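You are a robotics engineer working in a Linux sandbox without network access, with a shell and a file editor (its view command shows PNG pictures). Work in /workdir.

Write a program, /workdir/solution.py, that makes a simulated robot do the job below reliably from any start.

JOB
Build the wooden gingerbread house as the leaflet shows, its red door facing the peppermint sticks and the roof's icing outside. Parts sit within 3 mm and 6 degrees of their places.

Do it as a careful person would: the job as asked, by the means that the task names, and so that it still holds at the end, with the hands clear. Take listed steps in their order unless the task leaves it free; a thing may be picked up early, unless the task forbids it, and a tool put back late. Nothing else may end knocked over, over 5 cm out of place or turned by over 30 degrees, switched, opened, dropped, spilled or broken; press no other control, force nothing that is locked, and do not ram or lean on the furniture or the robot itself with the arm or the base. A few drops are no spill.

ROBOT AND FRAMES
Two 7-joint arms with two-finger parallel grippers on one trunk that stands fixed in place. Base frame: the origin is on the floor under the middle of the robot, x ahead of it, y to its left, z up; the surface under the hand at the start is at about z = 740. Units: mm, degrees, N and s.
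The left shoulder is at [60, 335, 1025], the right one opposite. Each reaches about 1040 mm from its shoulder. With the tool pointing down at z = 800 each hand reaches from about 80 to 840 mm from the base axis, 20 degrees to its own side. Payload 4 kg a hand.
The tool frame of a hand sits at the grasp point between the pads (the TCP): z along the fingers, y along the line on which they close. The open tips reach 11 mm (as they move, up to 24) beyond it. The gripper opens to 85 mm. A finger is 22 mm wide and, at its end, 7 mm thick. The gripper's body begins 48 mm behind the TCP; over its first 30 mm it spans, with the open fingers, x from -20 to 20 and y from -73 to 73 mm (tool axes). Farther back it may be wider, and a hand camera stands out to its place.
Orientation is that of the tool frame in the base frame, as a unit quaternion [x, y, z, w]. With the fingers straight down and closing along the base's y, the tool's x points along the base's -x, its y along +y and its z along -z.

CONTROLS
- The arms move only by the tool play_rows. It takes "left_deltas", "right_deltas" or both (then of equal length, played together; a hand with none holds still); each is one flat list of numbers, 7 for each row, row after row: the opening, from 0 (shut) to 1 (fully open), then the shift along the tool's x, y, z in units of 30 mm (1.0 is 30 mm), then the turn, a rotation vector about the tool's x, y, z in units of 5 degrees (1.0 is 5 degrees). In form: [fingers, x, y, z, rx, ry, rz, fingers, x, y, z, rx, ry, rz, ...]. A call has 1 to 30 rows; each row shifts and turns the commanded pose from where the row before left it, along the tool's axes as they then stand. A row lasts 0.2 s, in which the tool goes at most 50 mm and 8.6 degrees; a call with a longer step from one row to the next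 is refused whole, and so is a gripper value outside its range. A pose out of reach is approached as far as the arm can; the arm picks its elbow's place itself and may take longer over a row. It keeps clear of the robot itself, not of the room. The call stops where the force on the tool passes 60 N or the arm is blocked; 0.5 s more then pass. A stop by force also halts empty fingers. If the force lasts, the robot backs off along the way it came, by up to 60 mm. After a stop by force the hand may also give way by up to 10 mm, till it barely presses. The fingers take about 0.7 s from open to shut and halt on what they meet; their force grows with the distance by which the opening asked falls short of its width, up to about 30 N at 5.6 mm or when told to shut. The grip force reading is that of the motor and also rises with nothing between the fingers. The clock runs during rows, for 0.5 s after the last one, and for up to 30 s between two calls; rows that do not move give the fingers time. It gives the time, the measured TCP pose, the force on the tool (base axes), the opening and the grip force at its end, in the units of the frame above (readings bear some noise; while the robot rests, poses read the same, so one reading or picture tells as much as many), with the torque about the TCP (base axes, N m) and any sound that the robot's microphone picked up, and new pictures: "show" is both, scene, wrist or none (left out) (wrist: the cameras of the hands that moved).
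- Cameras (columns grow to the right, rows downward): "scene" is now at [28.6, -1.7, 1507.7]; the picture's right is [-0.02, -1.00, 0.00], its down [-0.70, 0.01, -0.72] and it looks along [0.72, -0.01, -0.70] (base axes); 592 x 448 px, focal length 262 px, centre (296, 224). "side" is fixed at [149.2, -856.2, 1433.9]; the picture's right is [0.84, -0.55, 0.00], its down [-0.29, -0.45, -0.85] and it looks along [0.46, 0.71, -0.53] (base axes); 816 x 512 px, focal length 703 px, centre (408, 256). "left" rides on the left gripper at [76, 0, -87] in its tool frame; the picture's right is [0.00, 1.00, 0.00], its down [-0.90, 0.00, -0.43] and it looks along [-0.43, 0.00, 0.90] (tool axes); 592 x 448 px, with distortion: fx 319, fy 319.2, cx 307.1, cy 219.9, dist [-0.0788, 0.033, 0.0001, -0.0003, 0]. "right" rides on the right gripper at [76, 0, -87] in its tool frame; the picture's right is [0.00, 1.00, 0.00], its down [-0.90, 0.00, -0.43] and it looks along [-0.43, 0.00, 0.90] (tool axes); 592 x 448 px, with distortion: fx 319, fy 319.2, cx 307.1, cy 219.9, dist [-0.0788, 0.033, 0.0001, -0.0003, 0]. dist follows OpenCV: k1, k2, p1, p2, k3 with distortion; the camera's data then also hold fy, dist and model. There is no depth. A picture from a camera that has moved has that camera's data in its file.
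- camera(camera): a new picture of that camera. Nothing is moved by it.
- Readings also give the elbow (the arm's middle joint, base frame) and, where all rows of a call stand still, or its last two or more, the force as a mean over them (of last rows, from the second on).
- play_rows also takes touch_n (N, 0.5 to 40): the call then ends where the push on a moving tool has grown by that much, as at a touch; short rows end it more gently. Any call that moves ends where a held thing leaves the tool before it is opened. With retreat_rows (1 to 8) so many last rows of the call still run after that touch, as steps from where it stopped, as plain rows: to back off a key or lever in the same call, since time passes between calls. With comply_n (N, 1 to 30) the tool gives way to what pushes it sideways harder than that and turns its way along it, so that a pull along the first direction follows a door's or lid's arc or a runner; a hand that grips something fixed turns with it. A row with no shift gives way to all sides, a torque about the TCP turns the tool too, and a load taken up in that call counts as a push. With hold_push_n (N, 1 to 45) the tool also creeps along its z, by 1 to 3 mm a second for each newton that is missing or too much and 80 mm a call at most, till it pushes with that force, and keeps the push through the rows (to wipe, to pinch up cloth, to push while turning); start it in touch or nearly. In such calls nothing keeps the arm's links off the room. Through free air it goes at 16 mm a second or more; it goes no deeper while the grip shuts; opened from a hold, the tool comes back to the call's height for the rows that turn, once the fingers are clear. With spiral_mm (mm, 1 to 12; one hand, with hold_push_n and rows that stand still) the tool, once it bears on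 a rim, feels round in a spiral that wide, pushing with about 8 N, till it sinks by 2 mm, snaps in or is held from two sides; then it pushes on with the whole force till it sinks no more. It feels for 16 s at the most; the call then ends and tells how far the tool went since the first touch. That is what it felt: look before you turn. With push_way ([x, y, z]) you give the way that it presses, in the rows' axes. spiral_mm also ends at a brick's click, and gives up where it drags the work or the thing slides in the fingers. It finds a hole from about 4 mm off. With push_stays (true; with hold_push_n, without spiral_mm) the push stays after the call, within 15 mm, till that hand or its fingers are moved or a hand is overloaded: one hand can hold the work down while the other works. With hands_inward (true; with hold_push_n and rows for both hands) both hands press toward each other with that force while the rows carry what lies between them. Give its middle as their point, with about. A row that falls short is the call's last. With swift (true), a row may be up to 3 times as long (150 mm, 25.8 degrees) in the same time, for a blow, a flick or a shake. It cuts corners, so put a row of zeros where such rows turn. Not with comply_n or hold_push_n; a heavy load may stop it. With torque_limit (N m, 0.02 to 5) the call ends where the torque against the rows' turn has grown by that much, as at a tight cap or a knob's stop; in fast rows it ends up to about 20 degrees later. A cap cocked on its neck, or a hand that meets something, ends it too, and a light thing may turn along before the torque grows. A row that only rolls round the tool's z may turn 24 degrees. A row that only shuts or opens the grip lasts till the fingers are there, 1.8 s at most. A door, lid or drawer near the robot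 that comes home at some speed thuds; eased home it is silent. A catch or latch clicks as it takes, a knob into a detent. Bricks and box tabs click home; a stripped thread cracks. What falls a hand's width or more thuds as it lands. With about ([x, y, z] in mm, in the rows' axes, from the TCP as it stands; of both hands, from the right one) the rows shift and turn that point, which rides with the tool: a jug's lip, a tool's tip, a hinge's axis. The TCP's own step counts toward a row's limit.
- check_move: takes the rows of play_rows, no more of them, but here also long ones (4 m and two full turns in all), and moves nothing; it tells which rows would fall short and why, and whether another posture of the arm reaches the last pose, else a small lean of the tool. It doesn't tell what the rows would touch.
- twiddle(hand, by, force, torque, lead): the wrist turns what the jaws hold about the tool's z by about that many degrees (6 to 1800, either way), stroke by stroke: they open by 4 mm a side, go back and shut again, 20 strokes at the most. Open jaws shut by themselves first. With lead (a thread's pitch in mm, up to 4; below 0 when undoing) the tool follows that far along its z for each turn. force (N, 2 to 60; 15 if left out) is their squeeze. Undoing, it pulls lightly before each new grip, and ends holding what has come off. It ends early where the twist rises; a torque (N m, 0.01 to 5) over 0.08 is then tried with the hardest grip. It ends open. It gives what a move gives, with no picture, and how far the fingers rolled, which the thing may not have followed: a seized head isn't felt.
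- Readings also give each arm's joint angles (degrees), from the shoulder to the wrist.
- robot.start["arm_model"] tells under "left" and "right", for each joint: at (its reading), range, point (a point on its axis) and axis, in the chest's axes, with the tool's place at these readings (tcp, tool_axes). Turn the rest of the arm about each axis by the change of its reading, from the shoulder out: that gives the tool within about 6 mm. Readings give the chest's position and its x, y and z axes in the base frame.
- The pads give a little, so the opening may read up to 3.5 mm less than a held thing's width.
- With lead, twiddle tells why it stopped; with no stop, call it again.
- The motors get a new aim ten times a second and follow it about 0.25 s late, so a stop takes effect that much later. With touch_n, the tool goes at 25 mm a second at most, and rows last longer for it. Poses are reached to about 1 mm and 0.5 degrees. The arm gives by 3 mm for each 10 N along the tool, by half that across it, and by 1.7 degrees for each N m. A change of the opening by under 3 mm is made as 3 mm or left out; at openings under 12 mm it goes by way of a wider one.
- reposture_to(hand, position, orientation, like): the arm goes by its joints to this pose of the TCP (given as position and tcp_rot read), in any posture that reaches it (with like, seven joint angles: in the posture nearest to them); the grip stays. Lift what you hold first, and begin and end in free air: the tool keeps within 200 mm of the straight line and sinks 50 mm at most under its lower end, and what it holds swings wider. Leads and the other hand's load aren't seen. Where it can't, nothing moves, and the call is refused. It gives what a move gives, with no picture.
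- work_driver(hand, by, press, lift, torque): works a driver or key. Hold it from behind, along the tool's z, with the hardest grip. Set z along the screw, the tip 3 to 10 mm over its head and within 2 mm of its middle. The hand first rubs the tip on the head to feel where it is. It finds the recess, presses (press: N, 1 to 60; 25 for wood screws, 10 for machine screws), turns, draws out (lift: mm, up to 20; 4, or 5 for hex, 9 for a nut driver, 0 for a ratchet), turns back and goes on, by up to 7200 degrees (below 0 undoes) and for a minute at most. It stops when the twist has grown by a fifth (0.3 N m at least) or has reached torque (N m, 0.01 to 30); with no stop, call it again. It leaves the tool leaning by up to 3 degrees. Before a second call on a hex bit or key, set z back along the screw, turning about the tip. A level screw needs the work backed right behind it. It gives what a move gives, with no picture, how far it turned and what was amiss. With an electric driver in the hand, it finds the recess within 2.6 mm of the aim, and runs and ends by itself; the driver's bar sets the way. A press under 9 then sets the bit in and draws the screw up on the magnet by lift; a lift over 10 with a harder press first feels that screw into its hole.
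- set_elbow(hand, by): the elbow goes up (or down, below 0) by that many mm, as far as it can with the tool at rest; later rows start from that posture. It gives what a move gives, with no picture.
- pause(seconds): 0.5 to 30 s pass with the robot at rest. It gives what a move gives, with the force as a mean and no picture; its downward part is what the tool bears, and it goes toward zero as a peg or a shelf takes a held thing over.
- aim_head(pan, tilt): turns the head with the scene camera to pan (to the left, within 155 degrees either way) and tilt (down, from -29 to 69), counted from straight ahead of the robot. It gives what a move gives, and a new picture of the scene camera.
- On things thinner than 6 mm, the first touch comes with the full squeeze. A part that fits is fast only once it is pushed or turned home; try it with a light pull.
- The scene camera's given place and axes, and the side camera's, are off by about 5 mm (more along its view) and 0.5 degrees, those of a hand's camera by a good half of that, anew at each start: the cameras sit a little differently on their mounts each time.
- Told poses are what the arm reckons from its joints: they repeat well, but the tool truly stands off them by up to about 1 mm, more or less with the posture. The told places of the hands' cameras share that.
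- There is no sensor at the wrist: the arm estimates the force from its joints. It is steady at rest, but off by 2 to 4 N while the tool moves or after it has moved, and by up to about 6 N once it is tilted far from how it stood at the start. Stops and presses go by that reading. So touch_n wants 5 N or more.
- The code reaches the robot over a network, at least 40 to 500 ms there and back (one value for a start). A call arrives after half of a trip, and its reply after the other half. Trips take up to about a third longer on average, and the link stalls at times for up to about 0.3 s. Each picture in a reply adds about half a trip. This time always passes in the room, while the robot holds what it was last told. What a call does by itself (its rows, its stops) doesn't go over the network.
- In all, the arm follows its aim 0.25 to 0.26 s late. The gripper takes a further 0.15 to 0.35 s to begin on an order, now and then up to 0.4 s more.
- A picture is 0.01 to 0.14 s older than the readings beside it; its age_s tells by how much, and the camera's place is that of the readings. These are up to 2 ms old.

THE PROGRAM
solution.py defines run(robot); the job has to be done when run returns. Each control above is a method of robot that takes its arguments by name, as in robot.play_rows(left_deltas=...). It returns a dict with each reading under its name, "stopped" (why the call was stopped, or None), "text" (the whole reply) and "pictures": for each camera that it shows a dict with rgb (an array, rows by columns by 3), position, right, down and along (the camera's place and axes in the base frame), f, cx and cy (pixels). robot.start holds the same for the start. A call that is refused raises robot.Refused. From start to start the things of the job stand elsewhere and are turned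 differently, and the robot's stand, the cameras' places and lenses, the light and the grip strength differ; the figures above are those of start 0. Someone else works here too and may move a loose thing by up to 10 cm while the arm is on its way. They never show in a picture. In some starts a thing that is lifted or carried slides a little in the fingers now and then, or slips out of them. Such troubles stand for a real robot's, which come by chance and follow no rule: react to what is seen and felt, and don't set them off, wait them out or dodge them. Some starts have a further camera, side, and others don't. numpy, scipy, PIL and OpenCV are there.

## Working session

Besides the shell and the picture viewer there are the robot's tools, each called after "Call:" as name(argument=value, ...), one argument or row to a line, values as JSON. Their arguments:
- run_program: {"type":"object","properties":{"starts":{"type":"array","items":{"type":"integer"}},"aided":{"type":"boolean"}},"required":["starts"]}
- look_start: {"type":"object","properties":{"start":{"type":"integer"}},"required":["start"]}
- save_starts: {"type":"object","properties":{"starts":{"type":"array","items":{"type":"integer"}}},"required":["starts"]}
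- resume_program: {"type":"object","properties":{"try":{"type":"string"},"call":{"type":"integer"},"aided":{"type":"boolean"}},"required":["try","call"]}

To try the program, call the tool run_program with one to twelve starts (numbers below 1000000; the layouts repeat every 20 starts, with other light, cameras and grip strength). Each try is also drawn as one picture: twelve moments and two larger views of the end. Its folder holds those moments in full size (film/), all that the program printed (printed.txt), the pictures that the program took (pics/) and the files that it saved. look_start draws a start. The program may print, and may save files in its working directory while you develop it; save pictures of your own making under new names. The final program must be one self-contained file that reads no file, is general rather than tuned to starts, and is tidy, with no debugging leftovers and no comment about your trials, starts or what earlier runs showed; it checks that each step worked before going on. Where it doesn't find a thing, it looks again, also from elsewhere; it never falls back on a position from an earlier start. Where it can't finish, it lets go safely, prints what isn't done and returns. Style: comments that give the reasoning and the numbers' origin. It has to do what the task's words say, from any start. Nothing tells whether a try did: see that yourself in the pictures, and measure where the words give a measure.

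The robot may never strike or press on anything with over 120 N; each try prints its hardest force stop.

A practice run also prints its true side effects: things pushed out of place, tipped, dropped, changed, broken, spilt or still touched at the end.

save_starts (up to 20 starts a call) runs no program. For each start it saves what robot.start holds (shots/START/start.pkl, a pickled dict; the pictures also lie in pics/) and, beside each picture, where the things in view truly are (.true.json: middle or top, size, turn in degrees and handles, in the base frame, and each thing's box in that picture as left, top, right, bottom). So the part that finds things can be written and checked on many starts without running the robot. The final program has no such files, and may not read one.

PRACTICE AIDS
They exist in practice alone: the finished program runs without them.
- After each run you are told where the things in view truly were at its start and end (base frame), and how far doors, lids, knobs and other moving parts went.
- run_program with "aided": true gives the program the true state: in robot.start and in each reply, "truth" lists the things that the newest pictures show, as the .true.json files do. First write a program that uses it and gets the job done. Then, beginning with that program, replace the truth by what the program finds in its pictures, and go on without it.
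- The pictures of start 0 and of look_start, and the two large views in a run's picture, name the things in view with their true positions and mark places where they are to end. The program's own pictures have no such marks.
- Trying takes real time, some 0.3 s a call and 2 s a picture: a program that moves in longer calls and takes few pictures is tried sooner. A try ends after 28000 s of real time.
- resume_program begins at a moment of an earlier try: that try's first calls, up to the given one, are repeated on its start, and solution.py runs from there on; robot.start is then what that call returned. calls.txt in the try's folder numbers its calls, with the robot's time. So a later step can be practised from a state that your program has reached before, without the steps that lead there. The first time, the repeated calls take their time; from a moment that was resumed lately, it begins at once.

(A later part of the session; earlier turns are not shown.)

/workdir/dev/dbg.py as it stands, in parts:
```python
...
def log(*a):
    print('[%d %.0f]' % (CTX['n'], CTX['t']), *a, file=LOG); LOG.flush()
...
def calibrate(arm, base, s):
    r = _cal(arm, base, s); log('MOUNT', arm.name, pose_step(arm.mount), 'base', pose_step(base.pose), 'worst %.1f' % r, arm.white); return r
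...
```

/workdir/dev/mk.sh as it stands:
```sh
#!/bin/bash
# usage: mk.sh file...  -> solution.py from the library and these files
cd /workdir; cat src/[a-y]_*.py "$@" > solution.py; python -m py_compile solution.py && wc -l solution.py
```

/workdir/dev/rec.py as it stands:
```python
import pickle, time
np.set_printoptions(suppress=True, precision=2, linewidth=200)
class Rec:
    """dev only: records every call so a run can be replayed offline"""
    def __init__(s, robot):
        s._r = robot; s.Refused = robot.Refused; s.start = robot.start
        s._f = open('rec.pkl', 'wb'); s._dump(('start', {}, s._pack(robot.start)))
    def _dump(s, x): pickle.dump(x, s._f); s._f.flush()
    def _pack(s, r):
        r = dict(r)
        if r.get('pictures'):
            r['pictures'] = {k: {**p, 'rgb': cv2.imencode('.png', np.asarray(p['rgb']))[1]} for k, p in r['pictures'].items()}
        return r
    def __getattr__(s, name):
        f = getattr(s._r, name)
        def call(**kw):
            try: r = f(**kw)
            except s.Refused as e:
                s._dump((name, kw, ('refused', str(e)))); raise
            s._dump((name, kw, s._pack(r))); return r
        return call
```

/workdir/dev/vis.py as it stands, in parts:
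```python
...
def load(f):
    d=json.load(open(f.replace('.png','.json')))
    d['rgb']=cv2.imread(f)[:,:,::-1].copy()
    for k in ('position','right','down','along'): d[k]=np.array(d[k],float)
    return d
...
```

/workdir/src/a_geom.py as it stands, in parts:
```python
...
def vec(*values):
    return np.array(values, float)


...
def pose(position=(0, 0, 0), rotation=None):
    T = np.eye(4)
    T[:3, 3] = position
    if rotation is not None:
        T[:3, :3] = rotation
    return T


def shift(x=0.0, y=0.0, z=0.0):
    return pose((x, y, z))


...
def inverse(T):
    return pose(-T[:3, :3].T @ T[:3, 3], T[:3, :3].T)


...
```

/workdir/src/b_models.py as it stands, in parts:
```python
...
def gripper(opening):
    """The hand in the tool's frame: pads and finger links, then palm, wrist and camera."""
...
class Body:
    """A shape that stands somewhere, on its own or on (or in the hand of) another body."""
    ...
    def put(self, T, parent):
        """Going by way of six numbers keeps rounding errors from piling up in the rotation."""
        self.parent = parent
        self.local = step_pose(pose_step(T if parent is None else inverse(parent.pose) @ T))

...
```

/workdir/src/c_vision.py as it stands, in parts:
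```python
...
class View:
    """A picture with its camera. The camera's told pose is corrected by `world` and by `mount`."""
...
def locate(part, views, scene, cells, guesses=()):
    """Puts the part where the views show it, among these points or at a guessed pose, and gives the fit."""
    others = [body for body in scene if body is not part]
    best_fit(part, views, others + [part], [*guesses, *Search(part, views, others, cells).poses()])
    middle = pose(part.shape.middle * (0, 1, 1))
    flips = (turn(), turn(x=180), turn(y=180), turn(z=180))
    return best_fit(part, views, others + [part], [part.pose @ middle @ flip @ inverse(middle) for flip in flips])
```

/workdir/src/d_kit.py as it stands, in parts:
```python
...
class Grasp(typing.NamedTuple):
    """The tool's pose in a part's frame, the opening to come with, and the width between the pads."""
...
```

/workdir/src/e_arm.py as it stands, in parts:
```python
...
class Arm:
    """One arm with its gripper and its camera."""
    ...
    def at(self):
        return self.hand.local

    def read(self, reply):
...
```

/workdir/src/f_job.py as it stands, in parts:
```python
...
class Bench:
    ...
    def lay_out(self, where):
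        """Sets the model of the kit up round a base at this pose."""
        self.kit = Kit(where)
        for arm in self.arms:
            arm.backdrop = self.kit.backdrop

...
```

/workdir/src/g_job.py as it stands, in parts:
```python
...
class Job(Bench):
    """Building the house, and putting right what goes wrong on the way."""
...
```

Call:
run_program(
  starts=[170,171,172,173,174,175,176,177,178,179],
)

```text
start 170: the program ran to its end; ended at 645 s after 419 calls; force stops 0; side effects: none; picture: runs/036_start170/film.png
truly, at the start (base frame, mm): door gable middle [462.0, 250.0, 825.0], turned -90.0 degrees; window gable middle [514.0, 250.0, 825.0], turned -90.0 degrees; side wall panel middle [414.0, 250.0, 799.0], turned -90.0 degrees; side wall panel middle [364.0, 250.0, 799.0], turned -90.0 degrees; roof panel middle [517.0, -250.0, 801.0], turned -90.0 degrees; roof panel middle [467.0, -250.0, 801.0], turned -90.0 degrees; chimney middle [404.0, -250.0, 792.0], turned -90.0 degrees; fir tree middle [309.0, 290.0, 802.0], turned -90.0 degrees; fir tree middle [309.0, 210.0, 802.0], turned -90.0 degrees; peppermint stick middle [364.0, -195.0, 790.0], turned -90.0 degrees; peppermint stick middle [364.0, -305.0, 790.0], turned -90.0 degrees; red gumdrop middle [309.0, -305.0, 777.0], turned -90.0 degrees; yellow gumdrop middle [309.0, -195.0, 777.0], turned -90.0 degrees; green gumdrop middle [309.0, -250.0, 777.0], turned -90.0 degrees; slotted block middle [409.0, -250.0, 763.0], turned -90.0 degrees; slotted block middle [409.0, 250.0, 763.0], turned -90.0 degrees
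truly, at the end (base frame, mm): door gable middle [382.0, 0.0, 827.0], turned -90.0 degrees; window gable middle [474.0, 0.0, 827.0], turned -90.0 degrees; side wall panel middle [429.0, -50.0, 801.0], turned -180.0 degrees; side wall panel middle [429.0, 50.0, 801.0], turned -180.0 degrees; roof panel middle [430.0, 33.0, 865.0], turned 180.0 degrees; roof panel middle [428.0, -33.0, 865.0], turned 0.0 degrees; chimney middle [429.0, 0.0, 902.0], turned -90.0 degrees; fir tree middle [377.0, -98.0, 804.0], turned -90.0 degrees; fir tree middle [377.0, 98.0, 804.0], turned -90.0 degrees; peppermint stick middle [352.0, 32.0, 792.0], turned 0.0 degrees; peppermint stick middle [352.0, -31.0, 792.0], turned 0.0 degrees; red gumdrop middle [323.0, 81.0, 779.0], turned -30.0 degrees; yellow gumdrop middle [319.0, 0.0, 779.0], turned 0.0 degrees; green gumdrop middle [323.0, -80.0, 779.0], turned 14.0 degrees; slotted block middle [409.0, -250.0, 763.0], turned -90.0 degrees; slotted block middle [409.0, 250.0, 763.0], turned -90.0 degrees
The house is built.

start 171: the program ran to its end; ended at 568 s after 418 calls; force stops 0; side effects: none; picture: runs/036_start171/film.png
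truly, at the start (base frame, mm): door gable middle [462.0, 300.0, 825.0], turned -90.0 degrees; window gable middle [514.0, 300.0, 825.0], turned -90.0 degrees; side wall panel middle [414.0, 300.0, 799.0], turned -90.0 degrees; side wall panel middle [364.0, 300.0, 799.0], turned -90.0 degrees; roof panel middle [517.0, -200.0, 801.0], turned -90.0 degrees; roof panel middle [467.0, -200.0, 801.0], turned -90.0 degrees; chimney middle [404.0, -200.0, 792.0], turned -90.0 degrees; fir tree middle [309.0, 340.0, 802.0], turned -90.0 degrees; fir tree middle [309.0, 260.0, 802.0], turned -90.0 degrees; peppermint stick middle [364.0, -145.0, 790.0], turned -90.0 degrees; peppermint stick middle [364.0, -255.0, 790.0], turned -90.0 degrees; red gumdrop middle [309.0, -255.0, 777.0], turned -90.0 degrees; yellow gumdrop middle [309.0, -145.0, 777.0], turned -90.0 degrees; green gumdrop middle [309.0, -200.0, 777.0], turned -90.0 degrees; slotted block middle [409.0, 300.0, 763.0], turned -90.0 degrees; slotted block middle [409.0, -200.0, 763.0], turned -90.0 degrees
truly, at the end (base frame, mm): door gable middle [382.0, 50.0, 827.0], turned -90.0 degrees; window gable middle [474.0, 50.0, 827.0], turned -90.0 degrees; side wall panel middle [429.0, 0.0, 801.0], turned -180.0 degrees; side wall panel middle [429.0, 100.0, 801.0], turned -180.0 degrees; roof panel middle [430.0, 83.0, 865.0], turned -180.0 degrees; roof panel middle [430.0, 17.0, 865.0], turned 0.0 degrees; chimney middle [429.0, 50.0, 902.0], turned -90.0 degrees; fir tree middle [377.0, -48.0, 804.0], turned -90.0 degrees; fir tree middle [377.0, 148.0, 804.0], turned -90.0 degrees; peppermint stick middle [352.0, 82.0, 792.0], turned 0.0 degrees; peppermint stick middle [352.0, 18.0, 792.0], turned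 0.0 degrees; red gumdrop middle [323.0, 130.0, 779.0], turned -30.0 degrees; yellow gumdrop middle [319.0, 50.0, 779.0], turned 0.0 degrees; green gumdrop middle [323.0, -30.0, 779.0], turned 16.0 degrees; slotted block middle [409.0, 300.0, 763.0], turned -90.0 degrees; slotted block middle [409.0, -200.0, 763.0], turned -90.0 degrees
The house is built.

start 172: the program ran to its end; ended at 682 s after 419 calls; force stops 0; side effects: none; picture: runs/036_start172/film.png
truly, at the start (base frame, mm): door gable middle [462.0, 250.0, 825.0], turned -90.0 degrees; window gable middle [514.0, 250.0, 825.0], turned -90.0 degrees; side wall panel middle [414.0, 250.0, 799.0], turned -90.0 degrees; side wall panel middle [364.0, 250.0, 799.0], turned -90.0 degrees; roof panel middle [517.0, -250.0, 801.0], turned -90.0 degrees; roof panel middle [467.0, -250.0, 801.0], turned -90.0 degrees; chimney middle [404.0, -250.0, 792.0], turned -90.0 degrees; fir tree middle [309.0, 290.0, 802.0], turned -90.0 degrees; fir tree middle [309.0, 210.0, 802.0], turned -90.0 degrees; peppermint stick middle [364.0, -195.0, 790.0], turned -90.0 degrees; peppermint stick middle [364.0, -305.0, 790.0], turned -90.0 degrees; red gumdrop middle [309.0, -305.0, 777.0], turned -90.0 degrees; yellow gumdrop middle [309.0, -195.0, 777.0], turned -90.0 degrees; green gumdrop middle [309.0, -250.0, 777.0], turned -90.0 degrees; snow base middle [399.0, 0.0, 764.0], turned -90.0 degrees; slotted block middle [409.0, -250.0, 763.0], turned -90.0 degrees
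truly, at the end (base frame, mm): door gable middle [383.0, 0.0, 827.0], turned -90.0 degrees; window gable middle [474.0, 0.0, 827.0], turned -90.0 degrees; side wall panel middle [429.0, -50.0, 801.0], turned -180.0 degrees; side wall panel middle [429.0, 50.0, 801.0], turned 180.0 degrees; roof panel middle [430.0, 33.0, 865.0], turned 180.0 degrees; roof panel middle [429.0, -33.0, 865.0], turned 0.0 degrees; chimney middle [430.0, 0.0, 902.0], turned -90.0 degrees; fir tree middle [377.0, -98.0, 804.0], turned -90.0 degrees; fir tree middle [377.0, 98.0, 804.0], turned -90.0 degrees; peppermint stick middle [352.0, 32.0, 792.0], turned 0.0 degrees; peppermint stick middle [352.0, -31.0, 792.0], turned 0.0 degrees; red gumdrop middle [323.0, 81.0, 779.0], turned -30.0 degrees; yellow gumdrop middle [319.0, 1.0, 779.0], turned 0.0 degrees; green gumdrop middle [323.0, -79.0, 779.0], turned 15.0 degrees; slotted block middle [409.0, 250.0, 763.0], turned -90.0 degrees; slotted block middle [409.0, -250.0, 763.0], turned -90.0 degrees
The house is built.

start 173: the program ran to its end; ended at 570 s after 419 calls; force stops 0; side effects: none; picture: runs/036_start173/film.png
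truly, at the start (base frame, mm): door gable middle [462.0, 250.0, 825.0], turned -90.0 degrees; window gable middle [514.0, 250.0, 825.0], turned -90.0 degrees; side wall panel middle [414.0, 250.0, 799.0], turned -90.0 degrees; side wall panel middle [364.0, 250.0, 799.0], turned -90.0 degrees; roof panel middle [517.0, -250.0, 801.0], turned -90.0 degrees; roof panel middle [467.0, -250.0, 801.0], turned -90.0 degrees; chimney middle [404.0, -250.0, 792.0], turned -90.0 degrees; fir tree middle [309.0, 290.0, 802.0], turned -90.0 degrees; fir tree middle [309.0, 210.0, 802.0], turned -90.0 degrees; peppermint stick middle [364.0, -195.0, 790.0], turned -90.0 degrees; peppermint stick middle [364.0, -305.0, 790.0], turned -90.0 degrees; red gumdrop middle [309.0, -305.0, 777.0], turned -90.0 degrees; yellow gumdrop middle [309.0, -195.0, 777.0], turned -90.0 degrees; green gumdrop middle [309.0, -250.0, 777.0], turned -90.0 degrees; slotted block middle [409.0, 250.0, 763.0], turned -90.0 degrees; slotted block middle [409.0, -250.0, 763.0], turned -90.0 degrees
truly, at the end (base frame, mm): door gable middle [382.0, 0.0, 827.0], turned -90.0 degrees; window gable middle [474.0, 0.0, 827.0], turned -90.0 degrees; side wall panel middle [429.0, -50.0, 801.0], turned 180.0 degrees; side wall panel middle [429.0, 50.0, 801.0], turned -180.0 degrees; roof panel middle [430.0, 33.0, 865.0], turned 180.0 degrees; roof panel middle [429.0, -33.0, 865.0], turned 0.0 degrees; chimney middle [429.0, 0.0, 902.0], turned -90.0 degrees; fir tree middle [377.0, -98.0, 804.0], turned -90.0 degrees; fir tree middle [377.0, 99.0, 804.0], turned -90.0 degrees; peppermint stick middle [352.0, 32.0, 792.0], turned 0.0 degrees; peppermint stick middle [352.0, -32.0, 792.0], turned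 0.0 degrees; red gumdrop middle [323.0, 81.0, 779.0], turned -30.0 degrees; yellow gumdrop middle [319.0, 0.0, 779.0], turned 0.0 degrees; green gumdrop middle [323.0, -79.0, 779.0], turned 16.0 degrees; slotted block middle [409.0, -250.0, 763.0], turned -90.0 degrees; slotted block middle [409.0, 250.0, 763.0], turned -90.0 degrees
The house is built.

start 174: the program ran to its end; ended at 659 s after 450 calls; force stops 0; side effects: none; picture: runs/036_start174/film.png
truly, at the start (base frame, mm): door gable middle [462.0, 300.0, 825.0], turned -90.0 degrees; window gable middle [514.0, 300.0, 825.0], turned -90.0 degrees; side wall panel middle [414.0, 300.0, 799.0], turned -90.0 degrees; side wall panel middle [364.0, 300.0, 799.0], turned -90.0 degrees; roof panel middle [517.0, -200.0, 801.0], turned -90.0 degrees; roof panel middle [467.0, -200.0, 801.0], turned -90.0 degrees; chimney middle [404.0, -200.0, 792.0], turned -90.0 degrees; fir tree middle [309.0, 340.0, 802.0], turned -90.0 degrees; fir tree middle [309.0, 260.0, 802.0], turned -90.0 degrees; peppermint stick middle [364.0, -145.0, 790.0], turned -90.0 degrees; peppermint stick middle [364.0, -255.0, 790.0], turned -90.0 degrees; red gumdrop middle [309.0, -255.0, 777.0], turned -90.0 degrees; yellow gumdrop middle [309.0, -145.0, 777.0], turned -90.0 degrees; green gumdrop middle [309.0, -200.0, 777.0], turned -90.0 degrees; slotted block middle [409.0, -200.0, 763.0], turned -90.0 degrees; snow base middle [399.0, 50.0, 764.0], turned -90.0 degrees
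truly, at the end (base frame, mm): door gable middle [382.0, 50.0, 827.0], turned -90.0 degrees; window gable middle [474.0, 50.0, 827.0], turned -90.0 degrees; side wall panel middle [429.0, 0.0, 801.0], turned 180.0 degrees; side wall panel middle [429.0, 100.0, 801.0], turned -180.0 degrees; roof panel middle [430.0, 83.0, 865.0], turned 180.0 degrees; roof panel middle [429.0, 17.0, 865.0], turned 0.0 degrees; chimney middle [429.0, 50.0, 902.0], turned -90.0 degrees; fir tree middle [377.0, -48.0, 804.0], turned -90.0 degrees; fir tree middle [377.0, 148.0, 804.0], turned -90.0 degrees; peppermint stick middle [352.0, 82.0, 792.0], turned -1.0 degrees; peppermint stick middle [352.0, 18.0, 792.0], turned 0.0 degrees; red gumdrop middle [323.0, 130.0, 779.0], turned -30.0 degrees; yellow gumdrop middle [319.0, 50.0, 779.0], turned 1.0 degrees; green gumdrop middle [323.0, -30.0, 779.0], turned 15.0 degrees; slotted block middle [409.0, -200.0, 763.0], turned -90.0 degrees; slotted block middle [409.0, 300.0, 763.0], turned -90.0 degrees
The house is built.

start 175: the program ran to its end; ended at 650 s after 415 calls; force stops 0; side effects: none; picture: runs/036_start175/film.png
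truly, at the start (base frame, mm): door gable middle [562.0, 350.0, 825.0], turned -90.0 degrees; window gable middle [614.0, 350.0, 825.0], turned -90.0 degrees; side wall panel middle [514.0, 350.0, 799.0], turned -90.0 degrees; side wall panel middle [464.0, 350.0, 799.0], turned -90.0 degrees; roof panel middle [617.0, -150.0, 801.0], turned -90.0 degrees; roof panel middle [567.0, -150.0, 801.0], turned -90.0 degrees; chimney middle [504.0, -150.0, 792.0], turned -90.0 degrees; fir tree middle [409.0, 390.0, 802.0], turned -90.0 degrees; fir tree middle [409.0, 310.0, 802.0], turned -90.0 degrees; peppermint stick middle [464.0, -95.0, 790.0], turned -90.0 degrees; peppermint stick middle [464.0, -205.0, 790.0], turned -90.0 degrees; red gumdrop middle [409.0, -205.0, 777.0], turned -90.0 degrees; yellow gumdrop middle [409.0, -95.0, 777.0], turned -90.0 degrees; green gumdrop middle [409.0, -150.0, 777.0], turned -90.0 degrees; slotted block middle [509.0, -150.0, 763.0], turned -90.0 degrees; slotted block middle [509.0, 350.0, 763.0], turned -90.0 degrees
truly, at the end (base frame, mm): door gable middle [482.0, 100.0, 827.0], turned -90.0 degrees; window gable middle [575.0, 100.0, 827.0], turned -90.0 degrees; side wall panel middle [529.0, 50.0, 801.0], turned 180.0 degrees; side wall panel middle [529.0, 150.0, 801.0], turned 180.0 degrees; roof panel middle [529.0, 133.0, 865.0], turned 180.0 degrees; roof panel middle [529.0, 67.0, 865.0], turned 0.0 degrees; chimney middle [529.0, 100.0, 902.0], turned -90.0 degrees; fir tree middle [477.0, 2.0, 804.0], turned -90.0 degrees; fir tree middle [477.0, 199.0, 804.0], turned -90.0 degrees; peppermint stick middle [452.0, 132.0, 792.0], turned 0.0 degrees; peppermint stick middle [452.0, 68.0, 792.0], turned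 0.0 degrees; red gumdrop middle [423.0, 180.0, 779.0], turned -30.0 degrees; yellow gumdrop middle [419.0, 100.0, 779.0], turned 0.0 degrees; green gumdrop middle [423.0, 21.0, 779.0], turned 15.0 degrees; slotted block middle [509.0, -150.0, 763.0], turned -90.0 degrees; slotted block middle [509.0, 350.0, 763.0], turned -90.0 degrees
The house is built.

start 176: the program ran to its end; ended at 615 s after 415 calls; force stops 0; side effects: none; picture: runs/036_start176/film.png
truly, at the start (base frame, mm): door gable middle [512.0, 200.0, 825.0], turned -90.0 degrees; window gable middle [564.0, 200.0, 825.0], turned -90.0 degrees; side wall panel middle [464.0, 200.0, 799.0], turned -90.0 degrees; side wall panel middle [414.0, 200.0, 799.0], turned -90.0 degrees; roof panel middle [567.0, -300.0, 801.0], turned -90.0 degrees; roof panel middle [517.0, -300.0, 801.0], turned -90.0 degrees; chimney middle [454.0, -300.0, 792.0], turned -90.0 degrees; fir tree middle [359.0, 240.0, 802.0], turned -90.0 degrees; fir tree middle [359.0, 160.0, 802.0], turned -90.0 degrees; peppermint stick middle [414.0, -245.0, 790.0], turned -90.0 degrees; peppermint stick middle [414.0, -355.0, 790.0], turned -90.0 degrees; red gumdrop middle [359.0, -355.0, 777.0], turned -90.0 degrees; yellow gumdrop middle [359.0, -245.0, 777.0], turned -90.0 degrees; green gumdrop middle [359.0, -300.0, 777.0], turned -90.0 degrees; slotted block middle [459.0, 200.0, 763.0], turned -90.0 degrees; snow base middle [449.0, -50.0, 764.0], turned -90.0 degrees
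truly, at the end (base frame, mm): door gable middle [432.0, -50.0, 827.0], turned -90.0 degrees; window gable middle [524.0, -50.0, 827.0], turned -90.0 degrees; side wall panel middle [479.0, -100.0, 801.0], turned -180.0 degrees; side wall panel middle [479.0, 0.0, 801.0], turned -180.0 degrees; roof panel middle [480.0, -17.0, 865.0], turned -180.0 degrees; roof panel middle [480.0, -83.0, 865.0], turned 0.0 degrees; chimney middle [479.0, -50.0, 902.0], turned -90.0 degrees; fir tree middle [427.0, -148.0, 804.0], turned -89.0 degrees; fir tree middle [427.0, 48.0, 804.0], turned -90.0 degrees; peppermint stick middle [402.0, -18.0, 792.0], turned 0.0 degrees; peppermint stick middle [402.0, -82.0, 792.0], turned 0.0 degrees; red gumdrop middle [373.0, 30.0, 779.0], turned -30.0 degrees; yellow gumdrop middle [369.0, -50.0, 779.0], turned 0.0 degrees; green gumdrop middle [373.0, -130.0, 779.0], turned 15.0 degrees; slotted block middle [459.0, 200.0, 763.0], turned -90.0 degrees; slotted block middle [459.0, -300.0, 763.0], turned -90.0 degrees
The house is built.

start 177: the program ran to its end; ended at 999 s after 689 calls; force stops 0; side effects: none; picture: runs/036_start177/film.png
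truly, at the start (base frame, mm): door gable middle [462.0, 250.0, 825.0], turned -90.0 degrees; window gable middle [514.0, 250.0, 825.0], turned -90.0 degrees; side wall panel middle [414.0, 250.0, 799.0], turned -90.0 degrees; side wall panel middle [364.0, 250.0, 799.0], turned -90.0 degrees; roof panel middle [517.0, -250.0, 801.0], turned -90.0 degrees; roof panel middle [467.0, -250.0, 801.0], turned -90.0 degrees; chimney middle [404.0, -250.0, 792.0], turned -90.0 degrees; fir tree middle [309.0, 290.0, 802.0], turned -90.0 degrees; fir tree middle [309.0, 210.0, 802.0], turned -90.0 degrees; peppermint stick middle [364.0, -195.0, 790.0], turned -90.0 degrees; peppermint stick middle [364.0, -305.0, 790.0], turned -90.0 degrees; red gumdrop middle [309.0, -305.0, 777.0], turned -90.0 degrees; yellow gumdrop middle [309.0, -195.0, 777.0], turned -90.0 degrees; green gumdrop middle [309.0, -250.0, 777.0], turned -90.0 degrees; slotted block middle [409.0, 250.0, 763.0], turned -90.0 degrees; slotted block middle [409.0, -250.0, 763.0], turned -90.0 degrees
truly, at the end (base frame, mm): door gable middle [382.0, 0.0, 827.0], turned -90.0 degrees; window gable middle [476.0, 0.0, 827.0], turned -90.0 degrees; side wall panel middle [429.0, -50.0, 801.0], turned 180.0 degrees; side wall panel middle [429.0, 50.0, 801.0], turned 180.0 degrees; roof panel middle [430.0, 33.0, 865.0], turned 180.0 degrees; roof panel middle [430.0, -33.0, 865.0], turned 0.0 degrees; chimney middle [430.0, 0.0, 902.0], turned -90.0 degrees; fir tree middle [377.0, -98.0, 804.0], turned -90.0 degrees; fir tree middle [377.0, 98.0, 804.0], turned -90.0 degrees; peppermint stick middle [352.0, 32.0, 792.0], turned 0.0 degrees; peppermint stick middle [352.0, -32.0, 792.0], turned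 0.0 degrees; red gumdrop middle [323.0, 80.0, 779.0], turned -30.0 degrees; yellow gumdrop middle [319.0, 0.0, 779.0], turned 1.0 degrees; green gumdrop middle [323.0, -79.0, 779.0], turned 15.0 degrees; slotted block middle [409.0, 250.0, 763.0], turned -90.0 degrees; slotted block middle [409.0, -250.0, 763.0], turned -90.0 degrees
the chimney slipped out of the fingers; trying again
The house is built.

start 178: the program ran to its end; ended at 624 s after 421 calls; force stops 0; side effects: none; picture: runs/036_start178/film.png
truly, at the start (base frame, mm): door gable middle [512.0, 200.0, 825.0], turned -90.0 degrees; window gable middle [564.0, 200.0, 825.0], turned -90.0 degrees; side wall panel middle [464.0, 200.0, 799.0], turned -90.0 degrees; side wall panel middle [414.0, 200.0, 799.0], turned -90.0 degrees; roof panel middle [567.0, -300.0, 801.0], turned -90.0 degrees; roof panel middle [517.0, -300.0, 801.0], turned -90.0 degrees; chimney middle [454.0, -300.0, 792.0], turned -90.0 degrees; fir tree middle [359.0, 240.0, 802.0], turned -90.0 degrees; fir tree middle [359.0, 160.0, 802.0], turned -90.0 degrees; peppermint stick middle [414.0, -245.0, 790.0], turned -90.0 degrees; peppermint stick middle [414.0, -355.0, 790.0], turned -90.0 degrees; red gumdrop middle [359.0, -355.0, 777.0], turned -90.0 degrees; yellow gumdrop middle [359.0, -245.0, 777.0], turned -90.0 degrees; green gumdrop middle [359.0, -300.0, 777.0], turned -90.0 degrees; slotted block middle [459.0, 200.0, 763.0], turned -90.0 degrees; slotted block middle [459.0, -300.0, 763.0], turned -90.0 degrees
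truly, at the end (base frame, mm): door gable middle [432.0, -50.0, 827.0], turned -90.0 degrees; window gable middle [524.0, -50.0, 827.0], turned -90.0 degrees; side wall panel middle [479.0, -100.0, 801.0], turned -180.0 degrees; side wall panel middle [479.0, 0.0, 801.0], turned -180.0 degrees; roof panel middle [480.0, -17.0, 865.0], turned -180.0 degrees; roof panel middle [480.0, -83.0, 865.0], turned 0.0 degrees; chimney middle [479.0, -50.0, 902.0], turned -90.0 degrees; fir tree middle [427.0, -148.0, 804.0], turned -90.0 degrees; fir tree middle [427.0, 48.0, 804.0], turned -90.0 degrees; peppermint stick middle [402.0, -17.0, 792.0], turned 0.0 degrees; peppermint stick middle [402.0, -82.0, 792.0], turned 0.0 degrees; red gumdrop middle [373.0, 30.0, 779.0], turned -30.0 degrees; yellow gumdrop middle [369.0, -50.0, 779.0], turned 0.0 degrees; green gumdrop middle [373.0, -130.0, 779.0], turned 15.0 degrees; slotted block middle [459.0, -300.0, 763.0], turned -90.0 degrees; slotted block middle [459.0, 200.0, 763.0], turned -90.0 degrees
The house is built.

start 179: the program ran to its end; ended at 868 s after 715 calls; force stops 0; side effects: none; picture: runs/036_start179/film.png
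truly, at the start (base frame, mm): door gable middle [462.0, 150.0, 825.0], turned -90.0 degrees; window gable middle [514.0, 150.0, 825.0], turned -90.0 degrees; side wall panel middle [414.0, 150.0, 799.0], turned -90.0 degrees; side wall panel middle [364.0, 150.0, 799.0], turned -90.0 degrees; roof panel middle [517.0, -350.0, 801.0], turned -90.0 degrees; roof panel middle [467.0, -350.0, 801.0], turned -90.0 degrees; chimney middle [404.0, -350.0, 792.0], turned -90.0 degrees; fir tree middle [309.0, 190.0, 802.0], turned -90.0 degrees; fir tree middle [309.0, 110.0, 802.0], turned -90.0 degrees; peppermint stick middle [364.0, -295.0, 790.0], turned -90.0 degrees; peppermint stick middle [364.0, -405.0, 790.0], turned -90.0 degrees; red gumdrop middle [309.0, -405.0, 777.0], turned -90.0 degrees; yellow gumdrop middle [309.0, -295.0, 777.0], turned -90.0 degrees; green gumdrop middle [309.0, -350.0, 777.0], turned -90.0 degrees; slotted block middle [409.0, -350.0, 763.0], turned -90.0 degrees; snow base middle [399.0, -100.0, 764.0], turned -90.0 degrees
truly, at the end (base frame, mm): door gable middle [383.0, -100.0, 827.0], turned -90.0 degrees; window gable middle [474.0, -100.0, 827.0], turned -90.0 degrees; side wall panel middle [429.0, -150.0, 801.0], turned -180.0 degrees; side wall panel middle [429.0, -50.0, 801.0], turned -180.0 degrees; roof panel middle [430.0, -67.0, 865.0], turned 180.0 degrees; roof panel middle [430.0, -133.0, 865.0], turned 0.0 degrees; chimney middle [429.0, -100.0, 902.0], turned -90.0 degrees; fir tree middle [407.0, -351.0, 811.0], turned -105.0 degrees; fir tree middle [377.0, -2.0, 804.0], turned -89.0 degrees; peppermint stick middle [352.0, -68.0, 792.0], turned -1.0 degrees; peppermint stick middle [352.0, -132.0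, 792.0], turned 0.0 degrees; red gumdrop middle [309.0, -405.0, 777.0], turned -90.0 degrees; yellow gumdrop middle [309.0, -295.0, 777.0], turned -90.0 degrees; green gumdrop middle [309.0, -350.0, 777.0], turned -90.0 degrees; slotted block middle [409.0, -350.0, 763.0], turned -90.0 degrees; slotted block middle [409.0, 150.0, 763.0], turned -90.0 degrees
the right tree slipped out of the fingers; trying again
the right tree had to be moved clear; trying again
the right tree slipped out of the fingers; trying again
the left elbow would meet the wall; trying again
stopped in row 1 (left hand): the arm was blocked (upper arm on something outside); the commanded pose is now the measured one; trying again
the left hand cannot rise clear of the parts; trying again
the right hand cannot get out of the way; trying again
the right hand finds nowhere to look from; trying again
the right hand finds nowhere to look from; trying again
the right hand finds nowhere to look from; trying again
the right hand finds nowhere to look from; trying again
the right hand finds nowhere to look from; trying again
the right hand finds nowhere to look from; trying again
the right hand finds nowhere to look from; trying again
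the right hand finds nowhere to look from; trying again
the right hand finds nowhere to look from; trying again
the right hand finds nowhere to look from; trying again
Not finished: the right tree gave trouble too often. Not done: right tree, red gumdrop, yellow gumdrop, green gumdrop.
```

View /workdir/runs/036_start179/film.png

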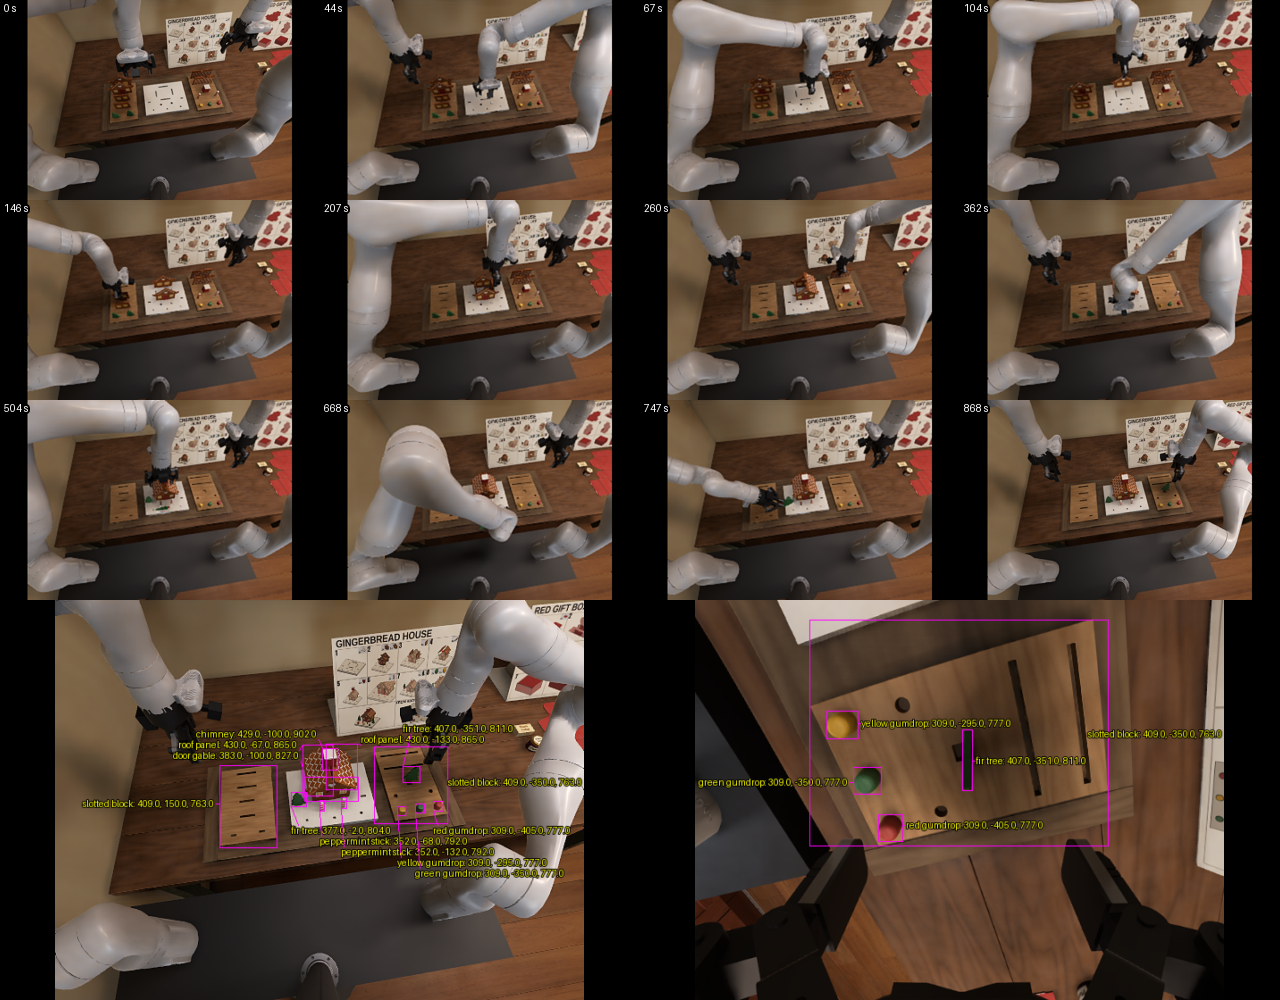

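```bash
cd /workdir && cp solution.py keep/solution_036.py && cp -r src keep/src_036 && ls runs/036_start179 runs/036_start179/pics | head -20; head -c 1500 runs/036_start179/calls.txt; grep -n -v "check_move\|pause\|camera" runs/036_start179/calls.txt | tail -130 | cut -c1-140 | awk 'NR%1==0' | tail -100
```

```text
runs/036_start179:
calls.txt
film
film.png
pics
printed.txt
solution.py

runs/036_start179/pics:
000_left.json
000_left.png
000_right.json
000_right.png
000_scene.json
000_scene.png
000_side.json
000_side.png
013_right.json
013_right.png
018_right.json
1 1.7 s check_move
2 5.1 s play_rows
3 8.8 s reposture_to
4 8.9 s check_move
5 9.7 s play_rows
6 22.6 s reposture_to
7 22.7 s check_move
8 26.5 s play_rows
9 27.6 s pause
10 27.7 s camera
11 28.1 s check_move
12 32.9 s play_rows
13 34.0 s pause
14 34.1 s camera
15 34.3 s check_move
16 38.1 s play_rows
17 39.2 s pause
18 39.3 s camera
19 39.5 s check_move
20 44.2 s play_rows
21 45.3 s pause
22 45.4 s camera
23 46.0 s check_move
24 50.4 s play_rows
25 50.5 s check_move
26 54.5 s play_rows
27 55.6 s pause
28 55.7 s camera
29 55.9 s check_move
30 60.5 s play_rows
31 61.6 s pause
32 61.7 s camera
33 62.0 s check_move
34 66.7 s play_rows
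35 67.8 s pause
36 67.9 s camera
37 68.2 s check_move
38 72.8 s play_rows
39 73.9 s pause
40 74.0 s camera
41 74.4 s check_move
42 78.6 s play_rows
43 79.7 s pause
44 79.8 s camera
45 80.8 s play_rows
46 83.0 s play_rows
47 84.2 s play_rows
48 85.7 s play_rows
49 86.9 s play_rows
50 87.0 s check_move
51 92.2 s play_rows
52 93.3 s pause
53 93.4 s camera
54 94.6 s play_rows
55 95.6 s play_rows
56 96.7 s pause
57 96.8 s camera
58 98.8 s play_rows
59 101.0 s play_rows
60 102.6 s play_rows
61 104.0 s play_rows
62 105.1 s pause
63 105.2 s camera
64 105.4 s check_move
65 107.7 s play_rows
66 108.8 s pause
67 108.9 s camera
68 109.8 s play_rows
69 112.0 s play_rows
70 113.2 s play_rows
71 114.7 s play_rows
72 115.9 s play_rows
73 116.0 s check_move
74 121.7 s play_rows
75 122.8 s pause
76 122.8 s camera
77 124.0 s play_rows
78 125.0 s play_rows
79 126.1 s 313:313 442.7 s play_rows
315:315 449.4 s play_rows
317:317 452.9 s play_rows
318:318 454.4 s reposture_to
320:320 459.6 s play_rows
324:324 465.2 s play_rows
328:328 470.8 s play_rows
332:332 481.7 s play_rows
333:333 486.6 s reposture_to
335:335 492.5 s play_rows
339:339 498.6 s play_rows
343:343 504.2 s play_rows
347:347 513.0 s play_rows
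351:351 518.7 s play_rows
355:355 524.3 s play_rows
359:359 530.5 s play_rows
360:360 532.1 s play_rows
361:361 534.1 s play_rows
362:362 537.1 s play_rows
363:363 539.2 s play_rows
365:365 542.1 s play_rows
369:369 547.7 s play_rows
373:373 553.4 s play_rows
377:377 557.9 s play_rows
381:381 563.9 s play_rows
385:385 570.0 s play_rows
389:389 581.5 s play_rows
392:392 583.6 s play_rows
393:393 585.8 s play_rows
394:394 587.0 s play_rows
395:395 588.2 s play_rows
396:396 589.6 s play_rows
399:399 592.6 s play_rows
402:402 598.5 s play_rows
406:406 604.1 s play_rows
410:410 609.8 s play_rows
414:414 619.5 s play_rows
418:418 626.3 s play_rows
422:422 633.9 s play_rows
426:426 643.9 s play_rows
430:430 649.5 s play_rows
434:434 655.2 s play_rows
438:438 662.3 s play_rows
441:441 664.4 s play_rows
442:442 666.4 s play_rows
443:443 667.6 s play_rows
444:444 669.0 s play_rows
445:445 671.3 s play_rows
448:448 678.3 s play_rows
449:449 680.5 s play_rows
450:450 682.6 s set_elbow
451:451 683.7 s play_rows
452:452 684.6 s set_elbow
453:453 685.6 s set_elbow
454:454 686.5 s set_elbow
455:455 687.4 s set_elbow
457:457 688.5 s set_elbow
458:458 689.4 s set_elbow
459:459 690.4 s set_elbow
460:460 691.3 s set_elbow
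461:461 693.3 s play_rows
463:463 695.3 s set_elbow
464:464 699.9 s set_elbow
465:465 705.0 s set_elbow
466:466 710.2 s set_elbow
467:467 715.5 s set_elbow
468:468 720.6 s set_elbow
469:469 725.8 s set_elbow
470:470 730.9 s set_elbow
471:471 735.9 s set_elbow
473:473 741.5 s set_elbow
474:474 747.0 s set_elbow
475:475 752.4 s set_elbow
476:476 758.1 s set_elbow
477:477 763.8 s set_elbow
478:478 769.4 s set_elbow
479:479 774.5 s set_elbow
480:480 777.2 s play_rows
481:481 784.4 s reposture_to
484:484 791.1 s play_rows
486:486 796.9 s play_rows
491:491 800.9 s play_rows
494:494 803.1 s play_rows
495:495 805.1 s play_rows
496:496 806.3 s play_rows
497:497 807.7 s play_rows
498:498 808.9 s play_rows
499:499 810.5 s play_rows
500:500 811.5 s play_rows
506:506 820.2 s play_rows
508:508 827.5 s play_rows
509:509 828.8 s play_rows
510:510 829.6 s play_rows
517:517 833.5 s play_rows
518:518 835.7 s play_rows
519:519 836.5 s play_rows
520:520 837.7 s play_rows
521:521 839.1 s play_rows
713:713 867.0 s play_rows
714:714 867.9 s set_elbow
```

```bash
cd /workdir && sed -n '436,530p' runs/036_start179/calls.txt | awk '{printf "%s:%s:%s  ", $1,$2,$4} END{print ""}'; cat > solution.py <<'EOF'
import pickle
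def run(robot):
    r = robot.pause(seconds=0.5)
    print(r['text'])
    pickle.dump({k: v for k, v in r.items() if k != 'pictures'}, open('state.pkl', 'wb'))
EOF
```

```text
436:656.4:camera  437:658.2:check_move  438:662.3:play_rows  439:663.4:pause  440:663.5:camera  441:664.4:play_rows  442:666.4:play_rows  443:667.6:play_rows  444:669.0:play_rows  445:671.3:play_rows  446:671.5:check_move  447:671.6:check_move  448:678.3:play_rows  449:680.5:play_rows  450:682.6:set_elbow  451:683.7:play_rows  452:684.6:set_elbow  453:685.6:set_elbow  454:686.5:set_elbow  455:687.4:set_elbow  456:687.5:check_move  457:688.5:set_elbow  458:689.4:set_elbow  459:690.4:set_elbow  460:691.3:set_elbow  461:693.3:play_rows  462:693.5:check_move  463:695.3:set_elbow  464:699.9:set_elbow  465:705.0:set_elbow  466:710.2:set_elbow  467:715.5:set_elbow  468:720.6:set_elbow  469:725.8:set_elbow  470:730.9:set_elbow  471:735.9:set_elbow  472:736.1:check_move  473:741.5:set_elbow  474:747.0:set_elbow  475:752.4:set_elbow  476:758.1:set_elbow  477:763.8:set_elbow  478:769.4:set_elbow  479:774.5:set_elbow  480:777.2:play_rows  481:784.4:reposture_to  482:784.6:check_move  483:784.7:check_move  484:791.1:play_rows  485:791.3:check_move  486:796.9:play_rows  487:798.0:pause  488:798.1:camera  489:799.2:pause  490:799.5:camera  491:800.9:play_rows  492:802.0:pause  493:802.1:camera  494:803.1:play_rows  495:805.1:play_rows  496:806.3:play_rows  497:807.7:play_rows  498:808.9:play_rows  499:810.5:play_rows  500:811.5:play_rows  501:812.6:pause  502:812.7:camera  503:813.9:pause  504:814.0:camera  505:814.2:check_move  506:820.2:play_rows  507:820.4:check_move  508:827.5:play_rows  509:828.8:play_rows  510:829.6:play_rows  511:829.9:check_move  512:830.0:check_move  513:830.1:check_move  514:830.2:check_move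  515:830.3:check_move  516:830.5:check_move  517:833.5:play_rows  518:835.7:play_rows  519:836.5:play_rows  520:837.7:play_rows  521:839.1:play_rows  522:839.2:check_move  523:839.3:check_move  524:839.5:check_move  525:839.6:check_move  526:839.8:check_move  527:839.9:check_move  528:840.0:check_move  529:840.1:check_move  530:840.3:check_move  
```

Call:
resume_program(
  try="036_start179",
  call=445,
)

```text
start 179: the program ran to its end; ended at 672 s after 1 calls; force stops 0; side effects: house tree0 is still touched; picture: runs/037_start179/film.png
truly, at the start (base frame, mm): door gable middle [462.0, 150.0, 825.0], turned -90.0 degrees; window gable middle [514.0, 150.0, 825.0], turned -90.0 degrees; side wall panel middle [414.0, 150.0, 799.0], turned -90.0 degrees; side wall panel middle [364.0, 150.0, 799.0], turned -90.0 degrees; roof panel middle [517.0, -350.0, 801.0], turned -90.0 degrees; roof panel middle [467.0, -350.0, 801.0], turned -90.0 degrees; chimney middle [404.0, -350.0, 792.0], turned -90.0 degrees; fir tree middle [309.0, 190.0, 802.0], turned -90.0 degrees; fir tree middle [309.0, 110.0, 802.0], turned -90.0 degrees; peppermint stick middle [364.0, -295.0, 790.0], turned -90.0 degrees; peppermint stick middle [364.0, -405.0, 790.0], turned -90.0 degrees; red gumdrop middle [309.0, -405.0, 777.0], turned -90.0 degrees; yellow gumdrop middle [309.0, -295.0, 777.0], turned -90.0 degrees; green gumdrop middle [309.0, -350.0, 777.0], turned -90.0 degrees; slotted block middle [409.0, -350.0, 763.0], turned -90.0 degrees; snow base middle [399.0, -100.0, 764.0], turned -90.0 degrees
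truly, at the end (base frame, mm): door gable middle [383.0, -100.0, 827.0], turned -90.0 degrees; window gable middle [474.0, -100.0, 827.0], turned -90.0 degrees; side wall panel middle [429.0, -150.0, 801.0], turned -180.0 degrees; side wall panel middle [429.0, -50.0, 801.0], turned -180.0 degrees; roof panel middle [430.0, -67.0, 865.0], turned 180.0 degrees; roof panel middle [430.0, -133.0, 865.0], turned 0.0 degrees; chimney middle [429.0, -100.0, 902.0], turned -90.0 degrees; fir tree middle [216.0, -72.0, 797.0], turned 34.0 degrees; fir tree middle [377.0, -2.0, 804.0], turned -89.0 degrees; peppermint stick middle [352.0, -68.0, 792.0], turned -1.0 degrees; peppermint stick middle [352.0, -132.0, 792.0], turned 0.0 degrees; red gumdrop middle [309.0, -405.0, 777.0], turned -90.0 degrees; yellow gumdrop middle [309.0, -295.0, 777.0], turned -90.0 degrees; green gumdrop middle [309.0, -350.0, 777.0], turned -90.0 degrees; snow base middle [399.0, -100.0, 764.0], turned -90.0 degrees; oak pastry board middle [409.0, -100.0, 747.0], turned -90.0 degrees
time_s: 672.4
left_position: [228.9, -107.7, 825.4]
left_tcp_rot: [0.859, -0.472, 0.171, -0.097]
left_force: [-0.6, -0.5, -1.4]
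left_mean force: [-0.59, -0.52, -1.41]
left_ft_torque: [0.11, -0.3, -0.03]
left_grip_width: 16.0
left_grasp_force: 35.6
left_joint angles: [70.0, 38.9, -20.0, 105.4, 50.2, 48.3, -66.1]
left_elbow: [155.3, 85.0, 1354.1]
right_position: [427.7, -410.2, 1013.6]
right_tcp_rot: [0.709, 0.705, -0.001, -0.002]
right_force: [-0.7, 1.0, -1.4]
right_mean force: [-0.67, 0.96, -1.37]
right_ft_torque: [-0.02, -0.12, -0.01]
right_grip_width: 84.7
right_grasp_force: 0.1
right_joint angles: [-49.1, 17.1, -47.3, 98.5, 13.2, 70.3, 88.3]
right_elbow: [132.9, -425.0, 1428.1]
chest position: [0.0, 0.1, 1024.9]
chest axes: [[1.0, 0.0, 0.0], [0.0, 1.0, 0.0], [0.0, 0.0, 1.0]]
head pan, tilt: [-8.8, 61.8]
```

```bash
cd /workdir && ls runs/036_start179/pics | grep png | tr '\n' ' '; sed -n 1,60p src/c_vision.py
```

```text
000_left.png 000_right.png 000_scene.png 000_side.png 013_right.png 018_right.png 023_right.png 028_right.png 036_left.png 041_left.png 046_left.png 051_left.png 056_left.png 067_left.png 071_left.png 079_left.png 083_left.png 095_left.png 099_left.png 106_left.png 111_left.png 121_left.png 126_left.png 133_left.png 137_left.png 148_left.png 152_left.png 159_left.png 163_left.png 168_left.png 172_left.png 179_right.png 189_right.png 192_right.png 201_right.png 205_right.png 215_right.png 218_right.png 227_right.png 232_right.png 236_right.png 240_right.png 245_right.png 254_right.png 259_right.png 265_right.png 269_right.png 279_right.png 283_right.png 290_right.png 297_right.png 307_right.png 311_right.png 317_right.png 325_left.png 334_left.png 338_left.png 345_left.png 349_left.png 364_right.png 368_right.png 372_right.png 380_left.png 384_left.png 389_left.png 393_left.png 397_left.png 401_left.png 412_left.png 416_left.png 420_left.png 424_left.png 429_left.png 433_left.png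 437_left.png 451_left.png 455_left.png 459_left.png 463_left.png 467_left.png 472_left.png 476_left.png 480_left.png 484_left.png 488_left.png 540_left.png 542_right.png 545_right.png 554_left.png 556_right.png 

# ---------------------------------------------------------------- seeing

PIXEL_CENTRE = 0.5      # the cameras' data count from the first pixel's corner, OpenCV from its middle


class View:
    """A picture with its camera. The camera's told pose is corrected by `world` and by `mount`."""

    def __init__(self, picture, mount=np.eye(4), white=(200, 200, 200), world=np.eye(4)):
        self.hands = []     # as they stood when it was taken
        axes = np.array([picture[k] for k in ('right', 'down', 'along')], float).T
        self.told = world @ pose(picture['position'], Rotation.from_matrix(axes).as_matrix())
        self.pose = self.told @ mount
        self.focal = vec(picture['f'], picture.get('fy', picture['f']))
        self.centre = vec(picture['cx'], picture['cy']) - PIXEL_CENTRE
        self.dist = np.array(picture.get('dist', np.zeros(5)), float)
        self.raw = np.asarray(picture['rgb'], np.float32)
        self.rgb = cv2.GaussianBlur(self.raw, (0, 0), 0.6) * (200 / np.array(white, np.float32))
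        self.size = np.array(self.rgb.shape[1::-1])

    def distort(self, x, y):
        k1, k2, p1, p2, k3 = self.dist
        r2 = np.minimum(x * x + y * y, 4)
        gain = 1 + r2 * (k1 + r2 * (k2 + r2 * k3))
        return x * gain + 2 * p1 * x * y + p2 * (r2 + 2 * x * x), y * gain + p1 * (r2 + 2 * y * y) + 2 * p2 * x * y

    def project(self, points):
        local = apply(inverse(self.pose), points)
        depth = np.maximum(local[..., 2], 1e-3)
        return np.stack(self.distort(local[..., 0] / depth, local[..., 1] / depth), -1) * self.focal + self.centre

    def rays(self, pixels):
        aim = (pixels - self.centre) / self.focal
        flat = aim.copy()
        for _ in range(6):
            flat += aim - np.stack(self.distort(flat[..., 0], flat[..., 1]), -1)
        return unit(np.concatenate([flat, np.ones_like(flat[..., :1])], -1)) @ self.pose[:3, :3].T

    def shows(self, pixels, margin=2):
        return ((pixels > margin) & (pixels < self.size - 1 - margin)).all(-1)

    def sample(self, pixels, image=None):
        """The picture's values at these pixels (at most 30000 by 30000 of them)."""
        image = self.rgb if image is None else image
        grid = np.clip(pixels, -10, 5000).astype(np.float32).reshape(len(pixels), -1, 2)
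        values = cv2.remap(image, grid, None, cv2.INTER_LINEAR, borderMode=cv2.BORDER_REPLICATE)
        return values.reshape(pixels.shape[:-1] + image.shape[2:])


def cast(view, pixels, bodies):
    """What these pixels ought to show: distance, index of the body (or -1), paint and colour."""
    rays = view.rays(pixels)
    distance = np.full(len(rays), 1e5)
    owner = np.full(len(rays), -1)
    paint = np.full(len(rays), PAINT['room'])
    upward = np.ones(len(rays))
    for index, body in enumerate(bodies):
        T, shape = body.pose, body.shape
```

```bash
cd /workdir && cat > dev/mid.py <<'EOF'

# ======== dev only: sets the state up by hand for a resume of a plain try
import json
def _pic(run, n):
    import glob
    f = glob.glob('/workdir/runs/%s/pics/%03d_*.png' % (run, n))[0]
    d = json.load(open(f.replace('.png', '.json'))); d['rgb'] = cv2.imread(f)[:, :, ::-1].copy(); return d
def _restore(s, run, base, right, left):
    s.lay_out(shift(*base))
    for arm, ns in ((s.right, right), (s.left, left)):
        pics = iter(ns)
        def look(a):
            v = View(_pic(run, next(pics)), a.mount, a.white, a.world)
            v.hands = [Body('hand', gripper(50), v.told @ inverse(Arm.CAMERA))]; return v
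        s.look, s.travel = look, lambda *a, **k: None
        s.calibrate(arm, None if arm is s.right else s.kit.base.pose)
        if arm is s.right: s.lay_out(s.kit.base.pose)
        del s.look, s.travel
    for arm in s.arms:
        arm.read(s.robot.start); arm.opening = arm.width; arm.is_wound_up = False
def _prepare(s, attempt):
    run = '036_start179'
    _restore(s, run, (399, -100, 774), (13, 18, 23, 28), (36, 41, 46, 51))
    for p in s.kit.parts[:10]: p.parent, p.local, p.state = s.kit.base, p.place, 'placed'
    p, arm = s.kit.parts[10], s.left
    views = [View(_pic(run, n), arm.mount, arm.white, arm.world) for n in (463, 467, 472)]
    for v in views: v.hands = [Body('hand', gripper(85), v.told @ inverse(Arm.CAMERA))]
    p.put(shift(216, -72, 750), None); p.state = 'loose'
    cells = vec(205, -50, 760) + np.mgrid[-60:61:4, -60:61:4, -30:31:4].reshape(3, -1).T
    f = locate(p, views, s.kit.bodies, cells)
    p.put(pose(-50 * arm.at[:3, 2]) @ p.pose, arm.hand); p.state = 'held'
    log('tree', f.match, p.middle)
    arm.load, arm.grasp, arm.opening = p, Grasp(inverse(p.local), 34, 16), 0
    p.troubles = p.earlier_troubles = 3
Job.prepare = _prepare
_elb = Rec._dump
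def _dump3(s, x):
    _elb(s, x); n, kw, r = x
    if n in ('set_elbow', 'reposture_to') and isinstance(r, dict):
        h = kw['hand']; log(n.upper(), h, kw.get('by'), r[h + '_elbow'], r[h + '_joint angles'], r['stopped'], r['text'].split('\n')[-1][:150])
Rec._dump = _dump3
EOF
dev/mk.sh dev/rec.py dev/dbg.py dev/mid.py
```

```text
2250 solution.py
```

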